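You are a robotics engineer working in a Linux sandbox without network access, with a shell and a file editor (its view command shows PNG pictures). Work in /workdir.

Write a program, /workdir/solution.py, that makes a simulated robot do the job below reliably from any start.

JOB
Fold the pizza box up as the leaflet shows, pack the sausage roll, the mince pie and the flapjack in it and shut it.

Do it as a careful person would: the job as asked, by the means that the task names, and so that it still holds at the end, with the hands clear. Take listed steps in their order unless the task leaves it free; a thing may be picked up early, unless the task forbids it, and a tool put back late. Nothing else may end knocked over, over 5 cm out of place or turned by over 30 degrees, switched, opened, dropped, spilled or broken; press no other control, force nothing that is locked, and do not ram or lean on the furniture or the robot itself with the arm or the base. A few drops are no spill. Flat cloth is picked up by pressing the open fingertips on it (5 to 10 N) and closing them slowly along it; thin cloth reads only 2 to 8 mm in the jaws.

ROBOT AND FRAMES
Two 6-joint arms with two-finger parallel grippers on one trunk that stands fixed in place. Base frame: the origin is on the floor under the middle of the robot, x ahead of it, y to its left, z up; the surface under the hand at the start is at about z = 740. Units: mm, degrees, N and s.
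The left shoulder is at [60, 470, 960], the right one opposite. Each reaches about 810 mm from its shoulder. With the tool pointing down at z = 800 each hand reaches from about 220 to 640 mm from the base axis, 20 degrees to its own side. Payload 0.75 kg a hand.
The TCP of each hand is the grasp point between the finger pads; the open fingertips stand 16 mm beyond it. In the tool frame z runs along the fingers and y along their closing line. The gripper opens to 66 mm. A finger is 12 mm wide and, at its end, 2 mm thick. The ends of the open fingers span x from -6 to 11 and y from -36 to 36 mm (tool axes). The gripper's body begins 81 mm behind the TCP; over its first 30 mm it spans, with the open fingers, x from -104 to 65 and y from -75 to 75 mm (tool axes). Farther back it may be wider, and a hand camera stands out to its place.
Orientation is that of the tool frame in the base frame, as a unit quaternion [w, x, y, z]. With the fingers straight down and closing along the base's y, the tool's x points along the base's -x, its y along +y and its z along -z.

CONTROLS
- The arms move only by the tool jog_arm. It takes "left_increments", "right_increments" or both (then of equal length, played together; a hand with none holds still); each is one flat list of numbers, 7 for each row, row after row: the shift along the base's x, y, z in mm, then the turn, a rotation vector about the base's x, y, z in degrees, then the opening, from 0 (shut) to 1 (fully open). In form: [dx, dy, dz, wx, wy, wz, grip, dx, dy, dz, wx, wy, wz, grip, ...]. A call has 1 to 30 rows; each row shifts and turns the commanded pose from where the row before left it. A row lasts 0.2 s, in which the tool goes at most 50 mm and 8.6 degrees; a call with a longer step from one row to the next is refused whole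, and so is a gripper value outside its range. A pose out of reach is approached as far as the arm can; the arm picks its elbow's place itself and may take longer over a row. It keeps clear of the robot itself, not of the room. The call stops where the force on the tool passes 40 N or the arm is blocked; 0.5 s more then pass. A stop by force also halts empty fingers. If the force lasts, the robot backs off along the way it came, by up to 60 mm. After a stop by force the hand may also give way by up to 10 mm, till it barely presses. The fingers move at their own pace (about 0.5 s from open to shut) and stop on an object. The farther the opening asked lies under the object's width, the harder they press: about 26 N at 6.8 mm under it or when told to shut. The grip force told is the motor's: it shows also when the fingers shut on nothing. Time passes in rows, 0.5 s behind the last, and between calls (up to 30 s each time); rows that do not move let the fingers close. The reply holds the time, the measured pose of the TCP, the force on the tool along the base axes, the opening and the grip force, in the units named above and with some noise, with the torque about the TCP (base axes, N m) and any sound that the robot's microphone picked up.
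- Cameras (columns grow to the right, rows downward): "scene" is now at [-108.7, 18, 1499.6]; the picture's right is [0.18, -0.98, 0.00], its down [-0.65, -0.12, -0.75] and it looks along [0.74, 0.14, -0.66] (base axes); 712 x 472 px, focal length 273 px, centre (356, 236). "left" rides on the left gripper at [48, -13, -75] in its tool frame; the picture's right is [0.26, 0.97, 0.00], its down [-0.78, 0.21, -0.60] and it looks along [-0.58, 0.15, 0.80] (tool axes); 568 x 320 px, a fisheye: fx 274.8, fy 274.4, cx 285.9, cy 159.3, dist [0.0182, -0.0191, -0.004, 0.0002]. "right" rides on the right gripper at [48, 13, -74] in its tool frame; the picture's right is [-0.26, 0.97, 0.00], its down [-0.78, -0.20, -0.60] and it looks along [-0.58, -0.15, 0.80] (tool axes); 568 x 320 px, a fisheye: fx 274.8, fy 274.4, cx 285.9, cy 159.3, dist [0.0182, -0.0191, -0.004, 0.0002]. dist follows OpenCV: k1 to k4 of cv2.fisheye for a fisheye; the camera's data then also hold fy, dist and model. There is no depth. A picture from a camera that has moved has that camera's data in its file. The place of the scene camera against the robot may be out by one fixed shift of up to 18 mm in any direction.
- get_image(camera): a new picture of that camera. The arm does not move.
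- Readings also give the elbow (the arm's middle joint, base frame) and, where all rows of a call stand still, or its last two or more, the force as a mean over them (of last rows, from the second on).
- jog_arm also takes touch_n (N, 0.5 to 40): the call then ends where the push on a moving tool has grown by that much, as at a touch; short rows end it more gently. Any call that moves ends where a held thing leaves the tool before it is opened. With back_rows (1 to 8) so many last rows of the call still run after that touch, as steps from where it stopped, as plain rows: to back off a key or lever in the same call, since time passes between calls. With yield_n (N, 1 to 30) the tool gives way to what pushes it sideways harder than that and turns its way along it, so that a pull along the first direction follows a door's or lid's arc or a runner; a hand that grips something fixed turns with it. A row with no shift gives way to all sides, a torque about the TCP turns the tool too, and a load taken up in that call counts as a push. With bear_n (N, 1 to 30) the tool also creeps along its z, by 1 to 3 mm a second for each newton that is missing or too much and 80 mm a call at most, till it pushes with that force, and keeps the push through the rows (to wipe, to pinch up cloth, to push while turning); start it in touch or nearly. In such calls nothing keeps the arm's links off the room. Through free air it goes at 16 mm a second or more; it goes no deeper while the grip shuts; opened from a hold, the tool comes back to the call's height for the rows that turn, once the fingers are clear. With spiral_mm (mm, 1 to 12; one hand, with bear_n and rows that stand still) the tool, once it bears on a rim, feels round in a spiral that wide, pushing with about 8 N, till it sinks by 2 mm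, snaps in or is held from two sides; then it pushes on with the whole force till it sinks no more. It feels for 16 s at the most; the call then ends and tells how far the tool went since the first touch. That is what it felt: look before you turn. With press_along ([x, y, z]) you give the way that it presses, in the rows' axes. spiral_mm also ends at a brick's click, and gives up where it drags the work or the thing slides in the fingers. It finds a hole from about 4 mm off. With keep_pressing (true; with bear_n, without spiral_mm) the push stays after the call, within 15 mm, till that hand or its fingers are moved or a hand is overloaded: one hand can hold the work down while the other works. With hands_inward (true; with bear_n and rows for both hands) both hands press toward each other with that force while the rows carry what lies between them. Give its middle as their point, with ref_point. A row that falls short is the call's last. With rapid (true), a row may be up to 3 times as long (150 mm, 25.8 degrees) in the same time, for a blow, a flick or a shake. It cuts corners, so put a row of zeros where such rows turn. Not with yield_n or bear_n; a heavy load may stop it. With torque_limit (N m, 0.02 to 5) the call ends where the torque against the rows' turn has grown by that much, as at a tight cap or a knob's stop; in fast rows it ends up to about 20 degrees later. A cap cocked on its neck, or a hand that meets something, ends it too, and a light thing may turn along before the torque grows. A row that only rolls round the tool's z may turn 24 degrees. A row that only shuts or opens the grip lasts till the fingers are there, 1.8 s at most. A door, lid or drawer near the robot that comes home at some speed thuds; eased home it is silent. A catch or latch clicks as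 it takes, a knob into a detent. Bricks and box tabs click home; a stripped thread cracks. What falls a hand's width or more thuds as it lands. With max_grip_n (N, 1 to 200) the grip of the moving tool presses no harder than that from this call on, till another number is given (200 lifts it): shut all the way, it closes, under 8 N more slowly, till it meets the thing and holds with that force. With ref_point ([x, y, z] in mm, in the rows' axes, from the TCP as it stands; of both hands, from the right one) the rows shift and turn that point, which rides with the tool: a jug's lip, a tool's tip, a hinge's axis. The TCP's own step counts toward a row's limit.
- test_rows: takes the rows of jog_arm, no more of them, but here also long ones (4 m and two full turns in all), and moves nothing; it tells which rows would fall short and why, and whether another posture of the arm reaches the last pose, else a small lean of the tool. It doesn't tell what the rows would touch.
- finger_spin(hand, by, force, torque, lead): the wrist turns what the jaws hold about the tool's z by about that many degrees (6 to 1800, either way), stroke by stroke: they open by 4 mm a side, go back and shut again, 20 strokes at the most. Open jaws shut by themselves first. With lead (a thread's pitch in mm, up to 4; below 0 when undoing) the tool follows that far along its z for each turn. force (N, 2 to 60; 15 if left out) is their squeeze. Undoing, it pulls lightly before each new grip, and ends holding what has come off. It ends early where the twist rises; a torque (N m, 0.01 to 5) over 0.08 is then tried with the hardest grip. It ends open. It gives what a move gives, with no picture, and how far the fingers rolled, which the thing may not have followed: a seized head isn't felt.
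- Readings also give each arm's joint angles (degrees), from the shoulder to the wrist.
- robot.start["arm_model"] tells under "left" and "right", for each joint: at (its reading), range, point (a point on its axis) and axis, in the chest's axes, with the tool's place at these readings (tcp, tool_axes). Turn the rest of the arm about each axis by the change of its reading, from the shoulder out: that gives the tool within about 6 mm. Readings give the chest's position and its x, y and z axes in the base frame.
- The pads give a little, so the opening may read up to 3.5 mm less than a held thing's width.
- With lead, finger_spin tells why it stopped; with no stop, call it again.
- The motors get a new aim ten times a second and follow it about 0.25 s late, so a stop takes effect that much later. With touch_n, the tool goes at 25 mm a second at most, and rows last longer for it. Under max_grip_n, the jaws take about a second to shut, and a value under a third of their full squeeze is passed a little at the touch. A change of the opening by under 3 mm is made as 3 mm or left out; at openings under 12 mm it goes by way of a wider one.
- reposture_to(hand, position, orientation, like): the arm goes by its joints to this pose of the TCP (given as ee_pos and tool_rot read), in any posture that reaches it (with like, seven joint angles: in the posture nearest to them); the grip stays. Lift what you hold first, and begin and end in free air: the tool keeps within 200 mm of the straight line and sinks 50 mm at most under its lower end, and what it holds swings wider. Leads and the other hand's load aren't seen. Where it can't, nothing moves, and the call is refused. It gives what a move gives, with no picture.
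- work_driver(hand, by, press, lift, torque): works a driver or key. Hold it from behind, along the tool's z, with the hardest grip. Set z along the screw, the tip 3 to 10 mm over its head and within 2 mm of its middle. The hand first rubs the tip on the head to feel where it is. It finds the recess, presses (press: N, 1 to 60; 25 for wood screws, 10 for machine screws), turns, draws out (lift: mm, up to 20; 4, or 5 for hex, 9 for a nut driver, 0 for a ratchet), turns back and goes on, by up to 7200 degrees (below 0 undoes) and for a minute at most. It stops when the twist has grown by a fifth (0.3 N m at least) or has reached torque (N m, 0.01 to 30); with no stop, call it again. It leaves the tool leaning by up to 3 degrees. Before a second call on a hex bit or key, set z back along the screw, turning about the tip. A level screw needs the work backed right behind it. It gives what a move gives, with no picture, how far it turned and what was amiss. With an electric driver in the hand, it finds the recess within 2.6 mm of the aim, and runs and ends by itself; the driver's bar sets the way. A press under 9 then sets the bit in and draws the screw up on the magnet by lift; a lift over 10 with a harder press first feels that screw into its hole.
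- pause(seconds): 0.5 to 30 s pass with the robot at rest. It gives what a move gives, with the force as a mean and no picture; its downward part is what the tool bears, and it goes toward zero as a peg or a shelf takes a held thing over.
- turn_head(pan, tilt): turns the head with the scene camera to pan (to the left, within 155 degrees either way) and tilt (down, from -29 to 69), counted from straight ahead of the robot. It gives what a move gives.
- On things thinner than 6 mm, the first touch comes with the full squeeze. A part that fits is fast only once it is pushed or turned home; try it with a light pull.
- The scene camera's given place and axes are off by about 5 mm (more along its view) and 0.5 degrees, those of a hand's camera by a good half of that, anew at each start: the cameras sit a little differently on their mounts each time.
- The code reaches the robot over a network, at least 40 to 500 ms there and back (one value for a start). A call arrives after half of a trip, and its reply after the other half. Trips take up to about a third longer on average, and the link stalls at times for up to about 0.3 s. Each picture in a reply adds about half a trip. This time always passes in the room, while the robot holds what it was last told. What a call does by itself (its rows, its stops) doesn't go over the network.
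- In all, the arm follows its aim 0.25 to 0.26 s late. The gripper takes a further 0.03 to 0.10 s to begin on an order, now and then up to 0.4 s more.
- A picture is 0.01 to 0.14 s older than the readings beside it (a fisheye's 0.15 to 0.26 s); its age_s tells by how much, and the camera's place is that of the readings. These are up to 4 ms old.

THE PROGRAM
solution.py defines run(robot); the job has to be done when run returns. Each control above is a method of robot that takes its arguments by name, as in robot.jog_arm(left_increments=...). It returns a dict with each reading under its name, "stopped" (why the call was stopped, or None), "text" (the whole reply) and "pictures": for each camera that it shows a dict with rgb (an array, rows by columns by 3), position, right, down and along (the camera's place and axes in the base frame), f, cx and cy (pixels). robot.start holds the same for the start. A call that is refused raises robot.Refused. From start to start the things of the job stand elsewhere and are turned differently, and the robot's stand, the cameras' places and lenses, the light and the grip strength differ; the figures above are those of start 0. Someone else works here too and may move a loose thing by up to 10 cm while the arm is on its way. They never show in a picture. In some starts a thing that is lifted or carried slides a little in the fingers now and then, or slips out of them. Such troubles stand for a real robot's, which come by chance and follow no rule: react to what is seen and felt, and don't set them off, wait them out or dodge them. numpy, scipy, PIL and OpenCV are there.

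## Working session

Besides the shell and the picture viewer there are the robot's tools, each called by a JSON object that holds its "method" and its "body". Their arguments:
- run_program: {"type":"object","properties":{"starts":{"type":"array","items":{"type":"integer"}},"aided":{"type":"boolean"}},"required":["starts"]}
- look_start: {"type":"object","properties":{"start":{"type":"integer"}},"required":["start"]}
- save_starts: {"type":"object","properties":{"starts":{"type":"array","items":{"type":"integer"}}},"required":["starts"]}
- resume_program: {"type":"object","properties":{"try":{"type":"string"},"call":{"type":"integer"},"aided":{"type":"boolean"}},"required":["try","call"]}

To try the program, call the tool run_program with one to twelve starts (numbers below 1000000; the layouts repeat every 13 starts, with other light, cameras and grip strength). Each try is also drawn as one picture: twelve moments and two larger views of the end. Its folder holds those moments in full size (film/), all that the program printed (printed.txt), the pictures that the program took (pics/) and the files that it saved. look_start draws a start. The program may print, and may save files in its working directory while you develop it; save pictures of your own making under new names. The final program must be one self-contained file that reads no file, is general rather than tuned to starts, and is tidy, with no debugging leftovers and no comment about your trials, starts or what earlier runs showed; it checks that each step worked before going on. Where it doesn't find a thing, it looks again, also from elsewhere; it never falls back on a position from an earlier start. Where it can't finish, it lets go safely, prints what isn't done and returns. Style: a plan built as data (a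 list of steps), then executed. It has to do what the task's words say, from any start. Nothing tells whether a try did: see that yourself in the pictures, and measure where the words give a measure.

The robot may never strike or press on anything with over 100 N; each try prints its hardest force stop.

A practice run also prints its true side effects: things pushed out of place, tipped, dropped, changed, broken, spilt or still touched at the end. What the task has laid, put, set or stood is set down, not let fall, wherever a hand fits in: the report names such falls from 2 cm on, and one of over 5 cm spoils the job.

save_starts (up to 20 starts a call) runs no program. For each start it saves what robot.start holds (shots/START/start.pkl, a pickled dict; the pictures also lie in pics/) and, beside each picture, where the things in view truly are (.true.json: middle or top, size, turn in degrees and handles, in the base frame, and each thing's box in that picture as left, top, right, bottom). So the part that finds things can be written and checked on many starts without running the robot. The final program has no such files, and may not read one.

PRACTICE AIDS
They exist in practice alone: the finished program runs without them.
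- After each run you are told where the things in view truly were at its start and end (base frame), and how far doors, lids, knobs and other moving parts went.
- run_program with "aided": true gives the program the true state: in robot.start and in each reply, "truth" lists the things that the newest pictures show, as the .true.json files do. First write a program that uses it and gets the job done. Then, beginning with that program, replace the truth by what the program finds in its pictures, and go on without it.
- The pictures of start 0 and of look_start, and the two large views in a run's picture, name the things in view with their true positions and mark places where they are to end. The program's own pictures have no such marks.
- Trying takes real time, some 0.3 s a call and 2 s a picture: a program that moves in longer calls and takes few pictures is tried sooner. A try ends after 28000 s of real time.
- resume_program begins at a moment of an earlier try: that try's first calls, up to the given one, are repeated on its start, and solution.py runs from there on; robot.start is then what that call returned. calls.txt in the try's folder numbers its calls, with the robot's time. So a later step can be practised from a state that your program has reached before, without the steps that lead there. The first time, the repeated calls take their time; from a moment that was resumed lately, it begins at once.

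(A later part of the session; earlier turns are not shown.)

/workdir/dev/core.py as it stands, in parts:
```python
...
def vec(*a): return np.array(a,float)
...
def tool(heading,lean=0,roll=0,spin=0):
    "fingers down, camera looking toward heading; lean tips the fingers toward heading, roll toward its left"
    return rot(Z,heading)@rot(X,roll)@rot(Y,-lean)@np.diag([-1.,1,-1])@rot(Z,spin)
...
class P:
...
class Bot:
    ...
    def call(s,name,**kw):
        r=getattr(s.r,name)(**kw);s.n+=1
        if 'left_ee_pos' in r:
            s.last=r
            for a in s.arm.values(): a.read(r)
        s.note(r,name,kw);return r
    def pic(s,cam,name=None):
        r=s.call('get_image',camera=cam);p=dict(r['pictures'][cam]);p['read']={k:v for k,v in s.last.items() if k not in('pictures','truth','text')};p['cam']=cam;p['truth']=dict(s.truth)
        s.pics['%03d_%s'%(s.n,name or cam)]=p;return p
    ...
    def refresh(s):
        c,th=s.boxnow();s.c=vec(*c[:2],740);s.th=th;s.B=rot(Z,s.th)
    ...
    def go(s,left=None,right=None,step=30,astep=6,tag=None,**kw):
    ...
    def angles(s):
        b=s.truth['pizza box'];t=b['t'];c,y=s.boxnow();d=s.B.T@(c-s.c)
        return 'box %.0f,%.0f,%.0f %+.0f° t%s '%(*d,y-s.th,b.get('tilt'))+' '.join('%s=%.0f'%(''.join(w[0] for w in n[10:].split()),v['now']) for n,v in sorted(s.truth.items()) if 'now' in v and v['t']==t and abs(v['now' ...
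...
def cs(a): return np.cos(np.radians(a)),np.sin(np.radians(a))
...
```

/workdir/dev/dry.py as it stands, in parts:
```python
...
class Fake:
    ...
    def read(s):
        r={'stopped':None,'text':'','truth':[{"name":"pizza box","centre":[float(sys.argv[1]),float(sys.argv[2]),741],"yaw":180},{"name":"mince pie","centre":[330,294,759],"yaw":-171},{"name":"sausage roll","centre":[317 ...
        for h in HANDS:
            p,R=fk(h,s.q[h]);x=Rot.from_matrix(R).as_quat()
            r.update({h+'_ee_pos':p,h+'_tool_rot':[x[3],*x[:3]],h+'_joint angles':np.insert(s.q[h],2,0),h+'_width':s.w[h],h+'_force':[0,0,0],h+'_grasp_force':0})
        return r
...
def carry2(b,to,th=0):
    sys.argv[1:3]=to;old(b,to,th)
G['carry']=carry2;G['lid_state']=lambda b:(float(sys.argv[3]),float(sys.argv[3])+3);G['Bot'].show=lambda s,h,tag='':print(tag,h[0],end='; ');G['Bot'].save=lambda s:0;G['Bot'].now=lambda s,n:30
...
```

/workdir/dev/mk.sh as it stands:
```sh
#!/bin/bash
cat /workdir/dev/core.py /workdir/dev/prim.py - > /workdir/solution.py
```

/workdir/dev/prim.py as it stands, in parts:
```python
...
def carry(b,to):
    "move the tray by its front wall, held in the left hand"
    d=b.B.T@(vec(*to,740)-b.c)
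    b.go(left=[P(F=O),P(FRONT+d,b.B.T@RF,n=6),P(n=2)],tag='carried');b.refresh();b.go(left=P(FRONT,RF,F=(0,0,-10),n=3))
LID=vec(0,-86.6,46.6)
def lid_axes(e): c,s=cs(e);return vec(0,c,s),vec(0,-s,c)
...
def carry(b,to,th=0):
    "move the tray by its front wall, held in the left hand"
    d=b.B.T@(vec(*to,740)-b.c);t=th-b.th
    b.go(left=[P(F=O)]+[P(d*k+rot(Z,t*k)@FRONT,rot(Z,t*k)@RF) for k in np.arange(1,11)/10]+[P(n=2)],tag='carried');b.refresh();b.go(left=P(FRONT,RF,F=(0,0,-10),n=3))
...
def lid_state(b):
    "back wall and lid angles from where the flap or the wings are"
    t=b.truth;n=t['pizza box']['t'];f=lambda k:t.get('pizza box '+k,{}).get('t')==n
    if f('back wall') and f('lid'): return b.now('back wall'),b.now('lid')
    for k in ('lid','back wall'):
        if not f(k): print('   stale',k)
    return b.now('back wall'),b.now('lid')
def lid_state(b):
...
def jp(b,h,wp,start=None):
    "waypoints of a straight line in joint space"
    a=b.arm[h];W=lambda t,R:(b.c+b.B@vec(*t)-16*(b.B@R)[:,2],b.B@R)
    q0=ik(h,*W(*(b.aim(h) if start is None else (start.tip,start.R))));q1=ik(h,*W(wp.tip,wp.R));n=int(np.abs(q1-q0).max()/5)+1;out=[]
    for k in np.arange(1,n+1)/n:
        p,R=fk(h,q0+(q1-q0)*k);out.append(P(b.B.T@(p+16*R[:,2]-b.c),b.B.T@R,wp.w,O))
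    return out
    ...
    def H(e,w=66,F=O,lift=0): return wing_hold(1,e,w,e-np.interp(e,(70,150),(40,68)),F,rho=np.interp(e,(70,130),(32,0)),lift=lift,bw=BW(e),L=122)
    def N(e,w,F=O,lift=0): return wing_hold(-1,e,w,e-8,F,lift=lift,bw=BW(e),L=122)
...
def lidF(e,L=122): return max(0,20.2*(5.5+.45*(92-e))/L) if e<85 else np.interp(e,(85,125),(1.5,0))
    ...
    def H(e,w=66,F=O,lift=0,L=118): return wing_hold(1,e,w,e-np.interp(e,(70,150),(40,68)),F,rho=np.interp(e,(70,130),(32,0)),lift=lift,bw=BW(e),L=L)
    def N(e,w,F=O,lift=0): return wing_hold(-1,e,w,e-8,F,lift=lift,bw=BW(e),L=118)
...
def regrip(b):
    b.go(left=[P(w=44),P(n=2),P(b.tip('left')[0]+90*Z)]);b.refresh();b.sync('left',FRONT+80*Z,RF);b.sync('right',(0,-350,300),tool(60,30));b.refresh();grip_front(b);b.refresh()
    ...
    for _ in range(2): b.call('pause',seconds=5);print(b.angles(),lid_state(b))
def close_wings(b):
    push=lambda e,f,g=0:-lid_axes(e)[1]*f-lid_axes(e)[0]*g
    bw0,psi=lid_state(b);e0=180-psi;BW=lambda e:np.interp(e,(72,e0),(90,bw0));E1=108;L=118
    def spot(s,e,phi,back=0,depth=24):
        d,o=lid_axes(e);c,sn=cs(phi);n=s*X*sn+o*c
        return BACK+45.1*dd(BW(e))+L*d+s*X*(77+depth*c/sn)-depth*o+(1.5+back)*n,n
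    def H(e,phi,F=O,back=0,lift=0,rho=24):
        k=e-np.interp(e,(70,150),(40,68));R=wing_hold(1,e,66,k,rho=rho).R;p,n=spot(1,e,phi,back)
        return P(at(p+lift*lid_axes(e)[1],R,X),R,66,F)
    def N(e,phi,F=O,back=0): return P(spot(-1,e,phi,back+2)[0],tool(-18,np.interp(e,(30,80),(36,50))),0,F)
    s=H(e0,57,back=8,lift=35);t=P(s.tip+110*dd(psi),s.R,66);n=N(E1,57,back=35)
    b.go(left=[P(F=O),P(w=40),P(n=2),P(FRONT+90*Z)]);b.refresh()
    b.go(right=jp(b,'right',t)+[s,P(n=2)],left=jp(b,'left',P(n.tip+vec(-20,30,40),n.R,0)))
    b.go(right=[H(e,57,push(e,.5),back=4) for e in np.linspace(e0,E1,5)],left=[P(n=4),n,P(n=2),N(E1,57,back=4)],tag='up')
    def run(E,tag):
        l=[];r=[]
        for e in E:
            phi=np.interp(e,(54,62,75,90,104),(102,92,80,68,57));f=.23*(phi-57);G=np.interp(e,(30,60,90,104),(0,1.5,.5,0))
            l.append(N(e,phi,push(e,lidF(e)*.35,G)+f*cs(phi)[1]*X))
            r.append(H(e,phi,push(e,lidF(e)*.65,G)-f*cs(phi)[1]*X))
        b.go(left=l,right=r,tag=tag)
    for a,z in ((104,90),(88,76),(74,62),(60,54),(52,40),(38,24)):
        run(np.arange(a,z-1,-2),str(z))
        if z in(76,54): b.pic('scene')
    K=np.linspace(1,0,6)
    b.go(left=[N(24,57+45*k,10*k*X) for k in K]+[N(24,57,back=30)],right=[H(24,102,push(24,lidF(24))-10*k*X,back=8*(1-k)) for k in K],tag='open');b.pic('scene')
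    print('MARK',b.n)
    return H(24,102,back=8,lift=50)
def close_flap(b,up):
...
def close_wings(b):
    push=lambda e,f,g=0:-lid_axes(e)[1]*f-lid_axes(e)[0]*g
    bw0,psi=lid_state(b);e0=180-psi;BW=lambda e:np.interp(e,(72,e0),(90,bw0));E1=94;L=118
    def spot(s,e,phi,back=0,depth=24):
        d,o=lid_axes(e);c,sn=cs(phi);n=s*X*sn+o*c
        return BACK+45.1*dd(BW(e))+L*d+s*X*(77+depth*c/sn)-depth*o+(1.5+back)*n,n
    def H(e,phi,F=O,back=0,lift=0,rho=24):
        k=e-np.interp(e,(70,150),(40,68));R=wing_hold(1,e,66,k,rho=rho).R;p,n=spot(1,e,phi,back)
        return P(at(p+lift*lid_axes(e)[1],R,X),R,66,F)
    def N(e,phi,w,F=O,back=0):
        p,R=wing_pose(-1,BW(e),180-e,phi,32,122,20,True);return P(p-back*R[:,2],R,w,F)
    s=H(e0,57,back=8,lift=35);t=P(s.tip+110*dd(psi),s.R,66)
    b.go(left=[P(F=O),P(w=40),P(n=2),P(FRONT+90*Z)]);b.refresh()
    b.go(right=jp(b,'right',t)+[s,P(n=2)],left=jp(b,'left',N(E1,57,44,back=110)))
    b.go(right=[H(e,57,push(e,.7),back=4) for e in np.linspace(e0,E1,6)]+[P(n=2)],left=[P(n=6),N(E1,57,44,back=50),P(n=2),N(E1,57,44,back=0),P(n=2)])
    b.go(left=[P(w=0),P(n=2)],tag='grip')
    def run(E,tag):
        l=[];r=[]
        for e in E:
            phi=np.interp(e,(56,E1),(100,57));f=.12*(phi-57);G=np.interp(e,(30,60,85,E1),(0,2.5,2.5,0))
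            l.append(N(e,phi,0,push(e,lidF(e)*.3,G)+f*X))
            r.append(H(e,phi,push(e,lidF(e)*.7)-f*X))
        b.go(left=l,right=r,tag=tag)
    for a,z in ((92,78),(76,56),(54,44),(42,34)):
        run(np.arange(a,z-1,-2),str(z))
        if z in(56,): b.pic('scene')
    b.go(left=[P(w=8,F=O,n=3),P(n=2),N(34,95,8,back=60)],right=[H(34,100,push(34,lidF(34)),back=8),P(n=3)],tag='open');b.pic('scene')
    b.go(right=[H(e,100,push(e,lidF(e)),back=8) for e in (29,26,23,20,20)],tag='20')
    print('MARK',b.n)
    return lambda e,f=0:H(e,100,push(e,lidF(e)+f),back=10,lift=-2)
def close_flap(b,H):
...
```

{"method": "resume_program", "body": {"try": "047_start4", "call": 193, "aided": true}}

```text
start 4: the program ran to its end; ended at 835 s after 32 calls; force stops 0; side effects: none; picture: runs/051_start4/film.png
truly, at the start (base frame, mm): pizza box middle [397.0, -62.0, 742.0], turned 180.0 degrees; sausage roll middle [317.0, 378.0, 759.0], turned -167.0 degrees; pizza box inside top [397.0, -63.0, 743.0], turned 180.0 degrees; mince pie middle [330.0, 294.0, 759.0], turned -171.0 degrees; flapjack middle [343.0, 210.0, 757.0], turned -176.0 degrees; pizza box right front ear middle [294.0, 51.0, 742.0], turned to 0.0 degrees (shut 90.0, open 0.0); pizza box right side middle [293.0, -61.0, 742.0], turned to -0.0 degrees (shut 90.0, open 0.0); pizza box front wall middle [398.0, 48.0, 742.0], turned to -0.0 degrees (shut 90.0, open 0.0); pizza box wall top middle [398.0, 74.0, 742.0], turned to 0.0 degrees (shut 90.0, open 0.0); pizza box inner wall middle [398.0, 99.0, 742.0], turned to 0.0 degrees (shut 90.0, open 0.0); slate board middle [330.0, 294.0, 744.0], turned -171.0 degrees; pizza box right back ear middle [293.0, -170.0, 742.0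], turned to -0.0 degrees (shut 90.0, open 0.0); pizza box back wall middle [397.0, -171.0, 742.0], turned to -0.0 degrees (shut 90.0, open 0.0); pizza box left front ear middle [502.0, 49.0, 742.0], turned to 0.0 degrees (shut 90.0, open 0.0); pizza box left side middle [501.0, -62.0, 742.0], turned to -0.0 degrees (shut 90.0, open 0.0); pizza box left back ear middle [501.0, -171.0, 742.0], turned to -0.0 degrees (shut 90.0, open 0.0)
truly, at the end (base frame, mm): pizza box middle [346.0, -34.0, 741.0], turned 180.0 degrees; pizza box lid flap middle [347.0, 59.0, 790.0], turned to 7.0 degrees (shut 90.0, open 0.0); pizza box wall top middle [347.0, 50.0, 787.0], turned to 81.4 degrees (shut 90.0, open 0.0); pizza box back wall middle [346.0, -121.0, 764.0], turned to 87.5 degrees (shut 90.0, open 0.0); pizza box front wall middle [347.0, 53.0, 764.0], turned to 89.4 degrees (shut 90.0, open 0.0); pizza box lid middle [346.0, -41.0, 789.0], turned to 90.7 degrees (shut 90.0, open 0.0); pizza box right lid wing middle [269.0, -37.0, 772.0], turned to 87.3 degrees (shut 90.0, open 0.0); pizza box right side middle [265.0, -34.0, 764.0], turned to 88.8 degrees (shut 90.0, open 0.0); pizza box left side middle [428.0, -34.0, 764.0], turned to 88.8 degrees (shut 90.0, open 0.0); slate board middle [330.0, 294.0, 744.0], turned -171.0 degrees; pizza box leaflet middle [684.0, -422.0, 873.0], turned -101.0 degrees
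truly, parts that move: pizza box right front ear turns from 90 (shut) to 0 (open) degrees: 0 at the start, 0 to 89.6 on the way, 89.6 at the end; pizza box right side turns from 90 (shut) to 0 (open) degrees: -0 at the start, -0 to 88.8 on the way, 88.8 at the end; pizza box front wall turns from 90 (shut) to 0 (open) degrees: -0 at the start, -0 to 89.9 on the way, 89.4 at the end; pizza box wall top turns from 90 (shut) to 0 (open) degrees: 0 at the start, 0 to 81.9 on the way, 81.4 at the end; pizza box inner wall turns from 90 (shut) to 0 (open) degrees: 0 at the start, 0 to 99.1 on the way, 97.6 at the end; pizza box right back ear turns from 90 (shut) to 0 (open) degrees: -0 at the start, -0 to 100.9 on the way, 100.8 at the end; pizza box back wall turns from 90 (shut) to 0 (open) degrees: -0 at the start, -0 to 89.6 on the way, 87.5 at the end; pizza box left front ear turns from 90 (shut) to 0 (open) degrees: 0 at the start, 0 to 0 on the way, 0 at the end
66.0 0.4 box -2,1,1 +0° t0 llw=102 l=55 lf=51 rlw=99
  JOINT LIMIT left [  44.3   41.9  119.3  133.4   72.  -175.3]
  JOINT LIMIT left [  44.9   41.8  119.3  133.2   72.1 -175.3]
  JOINT LIMIT left [  45.4   41.8  119.3  133.    72.2 -175.3]
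  JOINT LIMIT left [  45.4   41.8  119.3  133.    72.2 -175.3]
  JOINT LIMIT left [  45.4   41.8  119.3  133.    72.2 -175.3]
  JOINT LIMIT left [  43.4   39.4  123.4  132.    74.3 -175.8]
  JOINT LIMIT left [  41.2   38.5  127.   131.1   76.3 -176.4]
  JOINT LIMIT left [  38.7   37.8  130.3  129.9   78.1 -176.9]
  #17 left hand out of reach, approached as far as the arm can: row 8 (row 8: joint 6 at its end (1 is at the shoulder); short by 21.0 mm and 1.0 degrees)
#17 open l [-70.4  64.5 101.3] e [0. 0. 0.] F [  3  -4 -10] w 7.2 0.0 box -2,3,1 -1° t0 llw=86 l=56 lf=44 rlw=86
#17 open r [ 49.7  19.4 100. ] e [0. 0. 0.] F [-10  -8   3] w 66.0 0.0 box -2,3,1 -1° t0 llw=86 l=56 lf=44 rlw=86
#19 20 r [52.8 29.4 72.2] e [ 0.8  0.9 -3.3] F [ 3 -2 13] w 66.0 0.9 box -6,3,9 +3° t5 llw=87 l=74 lf=-15 rlw=87
MARK 19
#20 front l [-0.6 93.4 97.5] e [-0.6  4.6  2.7] F [-6 10  4] w 0.0 24.3 box 3,1,1 -2° t0 bw=86 llw=87 l=80 lf=3 rlw=87
#21 flap l [-8.  65.4 88.2] e [-8.  -5.2  5.9] F [-5  6  5] w 0.0 24.5 box 4,-3,1 -1° t0 bw=86 llw=87 l=82 lf=15 rlw=87
#22 in l [-7.4 67.1 60.7] e [-7.4 -7.4  9.1] F [1 0 4] w 0.0 24.4 box 4,-3,1 -1° t0 llw=87 l=89 lf=15 rlw=87
#22 in r [57.9 42.5 65.2] e [ 4.  10.3 14.5] F [ 6  2 25] w 64.2 0.0 box 4,-3,1 -1° t0 llw=87 l=89 lf=15 rlw=87
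#25 out l [ -2.9  58.2 101. ] e [-2.9  0.2  6. ] F [-6  5  2] w 30.0 0.0 box 4,-3,2 -1° t0 bw=88 llw=87 l=89 lf=7 rlw=87
#26 press l [-4.8 57.6 52.8] e [-4.8 -0.4  4.8] F [-1  3 15] w 30.3 1.0 box -6,-12,1 -3° t0 bw=88 llw=87 l=90 lf=11 rlw=87
#26 press r [ 50.   32.8 100.8] e [-4.   0.6 -9.8] F [ 1  2 -5] w 65.7 0.1 box -6,-12,1 -3° t0 bw=88 llw=87 l=90 lf=11 rlw=87
#27 home l [-4.7 57.5 52.5] e [-4.7 -0.5  4.5] F [ 2 -2 26] w 30.3 1.1 box -6,-12,1 -3° t0 bw=88 llw=87 l=91 lf=11 rlw=87
#28 free l [  0.   71.2 155.8] e [0.  1.2 5.8] F [ 0 -1 -4] w 30.0 0.0 box -6,-12,1 -3° t0 bw=88 llw=87 l=91 lf=7 rlw=87
#28 free r [  -2.2 -150.   138.8] e [ -2.2   0.  -11.2] F [ 8  4 -4] w 65.7 0.0 box -6,-12,1 -3° t0 bw=88 llw=87 l=91 lf=7 rlw=87
box -6,-12,1 -3° t0 bw=88 llw=87 l=91 lf=7 rlw=87 (np.float64(86.96985582130378), np.float64(177.66985582130377))
box -6,-12,1 -3° t0 bw=88 l=91 lf=7 rlw=87 (np.float64(86.96985582130378), np.float64(177.66985582130377))
```

```bash
cd /workdir; cat runs/051*/printed.txt | sed 's/np.float64//g' | cut -c1-140 | head -16
```

```text
#4 front l [ 1.7 83.2 14.5] e [ 1.7 -0.1  0.5] F [ 0 -1 16] w 8.4 32.9 box 0,5,1 +0° t0 bw=40 lf=57
#5 carried l [11.6 57.7 14.5] e [-0.5  0.6  0.5] F [-6 10  4] w 8.4 32.6 box 9,-22,1 -1° t0 bw=39 lf=56
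[357. -25. 740.]
#11 grip l [-86.5 -91.3 168.6] e [ 1.4 -0.5  0.9] F [-2  4  1] w 1.8 32.7 box 1,0,1 +1° t0 bw=70 llw=56 l=18 lf=56 rlw=58
#12 78 l [-84.1 -47.1 162.5] e [-1.9 -1.3  0.7] F [  3 -10   0] w 1.8 33.6 box -2,2,2 +0° t0 bw=81 llw=73 l=22 lf=56 rlw=75
#12 78 r [ 54.5 -54.5 160.1] e [-0.2  1.   0.3] F [-6 -4  1] w 66.0 0.6 box -2,2,2 +0° t0 bw=81 llw=73 l=22 lf=56 rlw=75
#13 56 l [-71.2  -2.8 139.6] e [ 2.4 -0.7  2.8] F [-5  0  8] w 1.8 32.6 box -2,2,1 +0° t0 bw=90 llw=100 l=35 lf=52 rlw=98
#13 56 r [ 42.3 -10.3 138.8] e [-1.8  1.3  0.4] F [-4 -8  1] w 66.0 0.8 box -2,2,1 +0° t0 bw=90 llw=100 l=35 lf=52 rlw=98
#15 44 l [-69.9  16.3 117.5] e [3.6 1.4 0.4] F [-3  0  6] w 1.8 33.0 box -2,2,1 +0° t0 llw=103 l=45 lf=51 rlw=99
#15 44 r [ 41.    7.8 120.6] e [-3.1  2.  -0.2] F [-4 -8  3] w 66.0 0.8 box -2,2,1 +0° t0 llw=103 l=45 lf=51 rlw=99
  JOINT LIMIT left [  43.7   41.9  119.2  133.6   71.9 -175.3]
#16 34 l [-70.7  28.5  95.9] e [ 2.8  2.9 -2.6] F [-8  6  6] w 1.8 32.9 box -2,1,1 +0° t0 llw=102 l=55 lf=51 rlw=99
#16 34 r [ 41.5  19.  103.3] e [-2.6  1.7 -0.3] F [-2 -7  5] w 66.0 0.4 box -2,1,1 +0° t0 llw=102 l=55 lf=51 rlw=99
  JOINT LIMIT left [  44.3   41.9  119.3  133.4   72.  -175.3]
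  JOINT LIMIT left [  44.9   41.8  119.3  133.2   72.1 -175.3]
  JOINT LIMIT left [  45.4   41.8  119.3  133.    72.2 -175.3]
```

```bash
cd /workdir; python3 - <<'E'
s=open('dev/prim.py').read()
i=s.rindex('def close_wings');t=s[i:]
t=t.replace("phi=np.interp(e,(56,E1),(100,57))","phi=np.interp(e,(36,46,56,E1),(92,100,100,57))").replace("(42,34)):","(42,36)):")
t=t.replace("b.go(left=[P(w=8,F=O,n=3),P(n=2),N(34,95,8,back=60)],right=[H(34,100,push(34,lidF(34)),back=8),P(n=3)],tag='open')",
 "n=N(36,90,7,back=45);b.go(left=[N(36,90,7),P(n=2),n,P(n.tip+vec(-20,50,10))],right=[H(36,100,push(36,lidF(36)),back=8),P(n=3)],tag='open')")
t=t.replace("b.go(right=[H(e,100,push(e,lidF(e)),back=8) for e in (29,26,23,20,20)],tag='20')","b.go(right=[H(e,100,push(e,lidF(e)),back=8) for e in (32,29,26,23,20,20)],tag='20')")
open('dev/prim.py','w').write(s[:i]+t)
E
dev/mk.sh <<'E'
def exp(b):
    regrip(b);carry(b,(365,-32),-10);b.refresh();print(b.c);close_flap(b,close_wings(b))
E
sed -i 's/"yaw":180}/"yaw":180+float(sys.argv[4])}/; s/sys.argv\[1:3\]=to;/sys.argv[1:3]=to;sys.argv[4]=th;/' dev/dry.py; python3 dev/dry.py 349 -8 50 0
```

```text
front l; carried l; [365. -32. 740.]
grip l; 78 l; 78 r; 56 l; 56 r; 44 l; 44 r; 36 l; 36 r; open l; open r; 20 r; MARK 18
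front l; flap l; in l; in r; out l; press l; press r; home l; free l; free r; box 0,0,1 +0° tNone  (50.0, 53.0)
box 0,0,1 +0° tNone  (50.0, 53.0)
```

{"method": "resume_program", "body": {"try": "047_start4", "call": 193, "aided": true}}

```text
start 4: the program ran to its end; ended at 834 s after 32 calls; force stops 0; side effects: none; picture: runs/052_start4/film.png
truly, at the start (base frame, mm): pizza box middle [397.0, -62.0, 742.0], turned 180.0 degrees; sausage roll middle [317.0, 378.0, 759.0], turned -167.0 degrees; pizza box inside top [397.0, -63.0, 743.0], turned 180.0 degrees; mince pie middle [330.0, 294.0, 759.0], turned -171.0 degrees; flapjack middle [343.0, 210.0, 757.0], turned -176.0 degrees; pizza box right front ear middle [294.0, 51.0, 742.0], turned to 0.0 degrees (shut 90.0, open 0.0); pizza box right side middle [293.0, -61.0, 742.0], turned to -0.0 degrees (shut 90.0, open 0.0); pizza box front wall middle [398.0, 48.0, 742.0], turned to -0.0 degrees (shut 90.0, open 0.0); pizza box wall top middle [398.0, 74.0, 742.0], turned to 0.0 degrees (shut 90.0, open 0.0); pizza box inner wall middle [398.0, 99.0, 742.0], turned to 0.0 degrees (shut 90.0, open 0.0); slate board middle [330.0, 294.0, 744.0], turned -171.0 degrees; pizza box right back ear middle [293.0, -170.0, 742.0], turned to -0.0 degrees (shut 90.0, open 0.0); pizza box back wall middle [397.0, -171.0, 742.0], turned to -0.0 degrees (shut 90.0, open 0.0); pizza box left front ear middle [502.0, 49.0, 742.0], turned to 0.0 degrees (shut 90.0, open 0.0); pizza box left side middle [501.0, -62.0, 742.0], turned to -0.0 degrees (shut 90.0, open 0.0); pizza box left back ear middle [501.0, -171.0, 742.0], turned to -0.0 degrees (shut 90.0, open 0.0)
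truly, at the end (base frame, mm): pizza box middle [361.0, -39.0, 741.0], turned 177.0 degrees; pizza box lid flap middle [365.0, 52.0, 787.0], turned to 29.0 degrees (shut 90.0, open 0.0); pizza box wall top middle [365.0, 44.0, 787.0], turned to 83.9 degrees (shut 90.0, open 0.0); pizza box front wall middle [365.0, 47.0, 764.0], turned to 89.4 degrees (shut 90.0, open 0.0); pizza box back wall middle [357.0, -126.0, 764.0], turned to 88.3 degrees (shut 90.0, open 0.0); pizza box lid middle [360.0, -46.0, 791.0], turned to 88.7 degrees (shut 90.0, open 0.0); pizza box right lid wing middle [283.0, -38.0, 774.0], turned to 87.2 degrees (shut 90.0, open 0.0); pizza box left side middle [442.0, -43.0, 764.0], turned to 89.2 degrees (shut 90.0, open 0.0); pizza box right side middle [279.0, -35.0, 764.0], turned to 88.7 degrees (shut 90.0, open 0.0); slate board middle [330.0, 294.0, 744.0], turned -171.0 degrees; pizza box leaflet middle [684.0, -422.0, 873.0], turned -101.0 degrees
truly, parts that move: pizza box right front ear turns from 90 (shut) to 0 (open) degrees: 0 at the start, 0 to 89.6 on the way, 89.6 at the end; pizza box right side turns from 90 (shut) to 0 (open) degrees: -0 at the start, -0 to 88.8 on the way, 88.7 at the end; pizza box front wall turns from 90 (shut) to 0 (open) degrees: -0 at the start, -0 to 89.7 on the way, 89.4 at the end; pizza box wall top turns from 90 (shut) to 0 (open) degrees: 0 at the start, 0 to 83.9 on the way, 83.9 at the end; pizza box inner wall turns from 90 (shut) to 0 (open) degrees: 0 at the start, 0 to 99.1 on the way, 95.1 at the end; pizza box right back ear turns from 90 (shut) to 0 (open) degrees: -0 at the start, -0 to 100.9 on the way, 100.8 at the end; pizza box back wall turns from 90 (shut) to 0 (open) degrees: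 -0 at the start, -0 to 90.7 on the way, 88.3 at the end; pizza box left front ear turns from 90 (shut) to 0 (open) degrees: 0 at the start, 0 to 0 on the way, 0 at the end
  -1.4 138. ] e [4.1 0.6 1.3] F [-8  2  6] w 1.8 32.6 box -2,4,1 +0° t0 bw=86 llw=99 l=37 lf=56 rlw=99
#13 56 r [ 42.9 -11.7 139.7] e [-1.2 -0.1  1.3] F [-1 -8  3] w 66.0 0.8 box -2,4,1 +0° t0 bw=86 llw=99 l=37 lf=56 rlw=99
#15 44 l [-69.5  17.9 115.9] e [ 4.5  3.  -1.2] F [-2  0  4] w 1.8 33.0 box -2,4,1 +1° t0 llw=100 l=47 lf=56 rlw=98
#15 44 r [ 42.6   7.4 121.7] e [-2.2  1.7  0.9] F [-2 -7  4] w 66.0 0.8 box -2,4,1 +1° t0 llw=100 l=47 lf=56 rlw=98
#16 36 l [-72.5  26.7  99.5] e [ 3.8  2.9 -2.7] F [-3  2  3] w 1.8 32.9 box -2,3,2 +1° t0 llw=99 l=54 lf=56 rlw=92
#16 36 r [ 43.7  16.9 108. ] e [-3.8  1.8  0.6] F [-3 -9  6] w 66.0 0.4 box -2,3,2 +1° t0 llw=99 l=54 lf=56 rlw=92
#17 open l [-93.2 119.4 113.8] e [ 3.8  0.6 -1.4] F [ 4 -2 -9] w 7.8 0.0 box -2,2,1 +1° t0 bw=91 llw=86 l=54 lf=49 rlw=86
#17 open r [ 48.4  17.7 103.8] e [-3.6  1.7 -2.3] F [-6 -6  3] w 66.0 0.1 box -2,2,1 +1° t0 bw=91 llw=86 l=54 lf=49 rlw=86
#19 20 r [49.1 29.3 70.7] e [-2.9  0.9 -4.8] F [1 0 5] w 66.0 0.6 box -2,2,1 +1° t0 bw=91 llw=87 l=73 lf=49 rlw=87
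MARK 19
#20 front l [ 0.8 88.5 94.8] e [ 0.8 -0.4 -0. ] F [-6  3  3] w 0.0 25.7 box 0,0,1 +0° t0 bw=91 llw=87 l=74 lf=49 rlw=87
#21 flap l [-5.4 63.6 81.2] e [-5.4 -7.1 -1.1] F [-6  6  3] w 0.0 25.5 box 1,-8,1 +3° t0 bw=91 llw=87 l=75 lf=63 rlw=87
#22 in l [-7.2 63.8 55.1] e [ -7.2 -10.7   3.4] F [0 3 6] w 0.0 25.6 box 5,-12,1 +8° t0 llw=87 l=85 lf=43 rlw=87
#22 in r [57.3 30.2 48.1] e [ 3.4 -2.  -2.5] F [ 4 -1  9] w 66.0 0.6 box 5,-12,1 +8° t0 llw=87 l=85 lf=43 rlw=87
#25 out l [-0.7 56.8 95.1] e [-0.7 -1.2  0.1] F [-7  5  2] w 30.3 0.0 box 5,-12,1 +8° t0 bw=91 llw=87 l=86 lf=38 rlw=87
#26 press l [-0.2 53.5 52.7] e [-0.2 -4.5  4.7] F [ 0  1 17] w 30.0 0.0 box 2,-14,1 +6° t0 bw=89 llw=87 l=89 lf=11 rlw=87
#26 press r [ 53.3  33.6 110.6] e [-0.6  1.3 -0.1] F [ 1  2 -5] w 65.7 0.1 box 2,-14,1 +6° t0 bw=89 llw=87 l=89 lf=11 rlw=87
#27 home l [-0.1 53.2 52. ] e [-0.1 -4.8  4. ] F [ 2 -1 25] w 30.0 0.1 box 2,-14,1 +6° t0 bw=89 llw=87 l=89 lf=9 rlw=87
#28 free l [  1.7  69.  150. ] e [ 1.7 -1.   0. ] F [ 1 -2 -6] w 30.3 0.1 box 2,-14,1 +6° t0 bw=88 llw=87 l=89 lf=28 rlw=87
#28 free r [   0.9 -149.7  148.5] e [ 0.9  0.3 -1.5] F [ 6  6 -4] w 65.7 0.1 box 2,-14,1 +6° t0 bw=88 llw=87 l=89 lf=28 rlw=87
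box 2,-14,1 +6° t0 bw=88 llw=87 l=89 lf=29 rlw=87 (np.float64(86.23443279093124), np.float64(174.93443279093123))
box 2,-14,1 +6° t0 bw=88 l=89 lf=29 rlw=87 (np.float64(86.23443279093124), np.float64(174.93443279093123))
```

```bash
cd /workdir; cat >> dev/prim.py <<'E'
def close_flap(b,H):
    b.refresh();u=-20
    def T(e,phi,f=0,g=0,lift=0,depth=24):
        d,o=lid_axes(e);c,s=cs(phi);a=162.3+depth*c/s+1.5/s-124;h=depth+1.5;w=min(66,np.hypot(a,h));rho=np.degrees(np.arctan2(h,a))
        return P(LID+u*X+124*d+(1.5+lift)*o+(d*cs(rho)[0]-o*cs(rho)[1])*w/2,tool(0,5,e-rho),w,-o*f-d*g)
    b.go(left=jp(b,'left',T(24,45,lift=50))+[P(n=2),T(24,45,lift=5),T(22,45,2),P(n=2)],tag='front')
    up=H(22);R=tool(0,10,35);t=P((0,-125,100),R,0,O)
    b.go(right=[P(up.tip+vec(15,0,50),F=O),P(up.tip+vec(15,-80,70))],left=T(21,45,4),tag='swap');b.go(right=jp(b,'right',t)+[P((u,-115,30)),P(n=2),P((u,-91,30),n=3)],tag='back')
    A=np.linspace(45,106,10)
    b.go(left=[T(20,a,4,max(0,a-55)*.08) for a in A]+[P(n=2)],right=[P(F=(0,max(0,a-55)*.08,0)) for a in A],tag='flap')
    b.go(left=[T(e,106,5+(20-e)/4,4) for e in (18,16,14,12,10,8,8)],tag='in');b.pic('scene');b.pic('left')
    b.go(left=[T(7,90,8,0,depth=k) for k in (20,15,10,5,0)],right=P(F=O,n=4),tag='level')
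    b.go(left=[P((u,55,48),tool(0,5),36,(0,0,-12),n=4),P(F=(0,0,-22),n=4),P(n=3)],tag='home')
    b.go(left=[P(F=O,n=4),P((0,70,150))],right=P((0,-150,150)),tag='free')
    for _ in range(2): b.call('pause',seconds=20);print(b.angles(),lid_state(b))
E
sed -i "s/for e in (32,29,26,23,20,20)\],tag='20')/for e in (33,30,27,24,24)],tag='24')/; s/b.go(right=\[H(e,100,push(e,lidF(e)),back=8) for e in (33/b.go(right=[H(e,100,push(e,lidF(e)*.8),back=8) for e in (33/" dev/prim.py
dev/mk.sh <<'E'
def exp(b):
    regrip(b);carry(b,(365,-32),-10);b.refresh();print(b.c,b.th);close_flap(b,close_wings(b))
E
python3 dev/dry.py 349 -8 50 0
```

```text
front l; carried l; [365. -32. 740.] -10.0
grip l; 78 l; 78 r; 56 l; 56 r; 44 l; 44 r; 36 l; 36 r; open l; open r; 24 r; MARK 18
front l; swap l; swap r;    !! 1 right q[ 50.  23. 128. 128.   8. -66.] deck 41 table 69 | right q[ 50.  23. 128. 128.   8. -66.] deck 41 table 69
back r;    !! 4 right q[ 50.  23. 128. 128.   8. -66.] deck 41 table 69 | right q[ 51.  23. 128. 128.   8. -66.] deck 41 table 69
flap l; flap r; in l;    !! 6 right q[ 50.  23. 128. 128.   8. -66.] deck 41 table 69 | right q[ 50.  23. 128. 128.   8. -66.] deck 41 table 69
level l; level r; home l;    !! 2 right q[ 48.  17. 131. 108.   7. -48.] deck 47 table 98 | right q[ 47.  12. 132.  85.   8. -25.] deck 57 table 121
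free l; free r; box 0,0,1 +0° tNone  (50.0, 53.0)
box 0,0,1 +0° tNone  (50.0, 53.0)
```

{"method": "resume_program", "body": {"try": "047_start4", "call": 193, "aided": true}}

```text
start 4: the program ran to its end; ended at 882 s after 35 calls; force stops 0; side effects: none; picture: runs/053_start4/film.png
truly, at the start (base frame, mm): pizza box middle [397.0, -62.0, 742.0], turned 180.0 degrees; sausage roll middle [317.0, 378.0, 759.0], turned -167.0 degrees; pizza box inside top [397.0, -63.0, 743.0], turned 180.0 degrees; mince pie middle [330.0, 294.0, 759.0], turned -171.0 degrees; flapjack middle [343.0, 210.0, 757.0], turned -176.0 degrees; pizza box right front ear middle [294.0, 51.0, 742.0], turned to 0.0 degrees (shut 90.0, open 0.0); pizza box right side middle [293.0, -61.0, 742.0], turned to -0.0 degrees (shut 90.0, open 0.0); pizza box front wall middle [398.0, 48.0, 742.0], turned to -0.0 degrees (shut 90.0, open 0.0); pizza box wall top middle [398.0, 74.0, 742.0], turned to 0.0 degrees (shut 90.0, open 0.0); pizza box inner wall middle [398.0, 99.0, 742.0], turned to 0.0 degrees (shut 90.0, open 0.0); slate board middle [330.0, 294.0, 744.0], turned -171.0 degrees; pizza box right back ear middle [293.0, -170.0, 742.0], turned to -0.0 degrees (shut 90.0, open 0.0); pizza box back wall middle [397.0, -171.0, 742.0], turned to -0.0 degrees (shut 90.0, open 0.0); pizza box left front ear middle [502.0, 49.0, 742.0], turned to 0.0 degrees (shut 90.0, open 0.0); pizza box left side middle [501.0, -62.0, 742.0], turned to -0.0 degrees (shut 90.0, open 0.0); pizza box left back ear middle [501.0, -171.0, 742.0], turned to -0.0 degrees (shut 90.0, open 0.0)
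truly, at the end (base frame, mm): pizza box middle [361.0, -34.0, 741.0], turned 173.0 degrees; pizza box inside top [361.0, -36.0, 743.0], turned 173.0 degrees; pizza box lid flap middle [372.0, 56.0, 788.0], turned to 25.2 degrees (shut 90.0, open 0.0); pizza box wall top middle [371.0, 49.0, 787.0], turned to 81.1 degrees (shut 90.0, open 0.0); pizza box inner wall middle [371.0, 45.0, 765.0], turned to 97.8 degrees (shut 90.0, open 0.0); pizza box front wall middle [372.0, 52.0, 764.0], turned to 89.4 degrees (shut 90.0, open 0.0); pizza box back wall middle [350.0, -121.0, 764.0], turned to 87.9 degrees (shut 90.0, open 0.0); pizza box lid middle [360.0, -41.0, 790.0], turned to 89.3 degrees (shut 90.0, open 0.0); pizza box right front ear middle [318.0, 55.0, 765.0], turned to 89.6 degrees (shut 90.0, open 0.0); pizza box right back ear middle [295.0, -107.0, 764.0], turned to 95.5 degrees (shut 90.0, open 0.0); pizza box right lid wing middle [283.0, -27.0, 773.0], turned to 87.2 degrees (shut 90.0, open 0.0); pizza box right side middle [280.0, -24.0, 764.0], turned to 88.7 degrees (shut 90.0, open 0.0); pizza box left side middle [442.0, -44.0, 764.0], turned to 88.9 degrees (shut 90.0, open 0.0); slate board middle [330.0, 294.0, 744.0], turned -171.0 degrees; pizza box leaflet middle [684.0, -422.0, 873.0], turned -101.0 degrees
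truly, parts that move: pizza box right front ear turns from 90 (shut) to 0 (open) degrees: 0 at the start, 0 to 90.9 on the way, 89.6 at the end; pizza box right side turns from 90 (shut) to 0 (open) degrees: -0 at the start, -0 to 88.8 on the way, 88.7 at the end; pizza box front wall turns from 90 (shut) to 0 (open) degrees: -0 at the start, -0 to 90.7 on the way, 89.4 at the end; pizza box wall top turns from 90 (shut) to 0 (open) degrees: 0 at the start, 0 to 81.7 on the way, 81.1 at the end; pizza box inner wall turns from 90 (shut) to 0 (open) degrees: 0 at the start, 0 to 99.1 on the way, 97.8 at the end; pizza box right back ear turns from 90 (shut) to 0 (open) degrees: -0 at the start, -0 to 100.9 on the way, 95.5 at the end; pizza box back wall turns from 90 (shut) to 0 (open) degrees: -0 at the start, -0 to 90.7 on the way, 87.9 at the end; pizza box left front ear turns from 90 (shut) to 0 (open) degrees: 0 at the start, 0 to 0 on the way, 0 at the end
] F [-2  1  4] w 1.8 33.1 box -1,3,1 +1° t0 llw=99 l=46 lf=56 rlw=98
#15 44 r [ 43.1   6.9 121.7] e [-1.6  1.1  0.9] F [-1 -8  6] w 66.0 0.2 box -1,3,1 +1° t0 llw=99 l=46 lf=56 rlw=98
#16 36 l [-72.4  26.9  99.6] e [ 3.9  3.1 -2.5] F [-3  1  3] w 1.8 32.8 box -1,1,2 +1° t0 llw=99 l=53 lf=56 rlw=92
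#16 36 r [ 43.6  17.1 108.1] e [-3.9  2.   0.7] F [-3 -8  5] w 66.0 0.7 box -1,1,2 +1° t0 llw=99 l=53 lf=56 rlw=92
#17 open l [-93.9 119.5 113.8] e [ 3.1  0.7 -1.5] F [ 4 -2 -8] w 7.8 0.0 box -2,2,1 +1° t0 bw=91 llw=86 l=55 lf=49 rlw=86
#17 open r [ 48.7  17.5 103.4] e [-3.3  1.5 -2.6] F [-7 -7  3] w 66.0 0.5 box -2,2,1 +1° t0 bw=91 llw=86 l=55 lf=49 rlw=86
#19 24 r [50.1 28.  81.9] e [-1.9  1.8 -1.5] F [-3 -4  4] w 66.0 0.9 box -1,3,1 +1° t0 bw=91 llw=87 l=67 lf=49 rlw=87
MARK 19
#21 front l [-18.3  62.5  92.6] e [ 1.7  1.6 -2. ] F [  9 -10  -3] w 65.7 0.0 box 0,0,1 +0° t0 llw=87 l=68 lf=49 rlw=87
#22 swap l [-18.4  63.4  90. ] e [ 1.6  1.8 -2.1] F [ 7 -8 -1] w 66.0 0.2 box 0,0,1 +0° t0 llw=87 l=69 lf=49 rlw=87
#22 swap r [ 70.7 -51.9 148.7] e [ 1.8 -0.2  1.4] F [ 8  8 -3] w 65.7 0.1 box 0,0,1 +0° t0 llw=87 l=69 lf=49 rlw=87
#24 back r [-20.8 -91.5  29.4] e [-0.8 -0.5 -0.6] F [-2 -5  2] w 0.0 25.4 box 0,0,1 +0° t0 bw=91 llw=87 l=69 lf=49 rlw=87
#25 flap l [-22.2  49.1  80.4] e [-2.2 -0.2 -3.7] F [ 8 -7 -2] w 40.8 0.6 box -1,-8,1 +2° t0 bw=90 llw=87 l=73 lf=74 rlw=87
#25 flap r [-24.1 -85.8  31.3] e [-4.1  5.2  1.3] F [-2 -4  3] w 0.0 25.5 box -1,-8,1 +2° t0 bw=90 llw=87 l=73 lf=74 rlw=87
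#26 in l [-22.5  53.6  54.7] e [-2.5 -0.5 -0.3] F [-1  4 17] w 40.5 0.1 box -0,-11,1 +2° t0 bw=91 llw=87 l=82 lf=64 rlw=87
#29 level l [-21.6  61.2  56.6] e [-1.6  5.  -8.3] F [-7  8  4] w 40.5 0.1 box -0,-10,1 +2° t0 bw=91 llw=87 l=85 lf=44 rlw=87
#29 level r [-20.4 -88.3  30.6] e [-0.4  2.7  0.6] F [-1 -2  1] w 0.0 26.2 box -0,-10,1 +2° t0 bw=91 llw=87 l=85 lf=44 rlw=87
#30 home l [-20.7  57.8  48.2] e [-0.7  2.8  0.2] F [ 1 -1 14] w 37.5 0.1 box -0,-10,1 +2° t0 bw=88 llw=87 l=90 lf=5 rlw=87
#31 free l [  0.5  71.  151.3] e [0.5 1.  1.3] F [ 1 -2 -5] w 34.8 0.1 box -0,-10,1 +2° t0 bw=88 llw=87 l=89 lf=24 rlw=87
#31 free r [   0.8 -151.   149.6] e [ 0.8 -1.  -0.4] F [ 0  2 -4] w 0.0 25.6 box -0,-10,1 +2° t0 bw=88 llw=87 l=89 lf=24 rlw=87
box -0,-10,1 +2° t0 bw=88 llw=87 l=89 lf=25 rlw=87 (np.float64(87.87748966055584), np.float64(177.17748966055584))
box -0,-10,1 +2° t0 bw=88 l=89 lf=25 rlw=87 (np.float64(87.87748966055584), np.float64(177.17748966055584))
```

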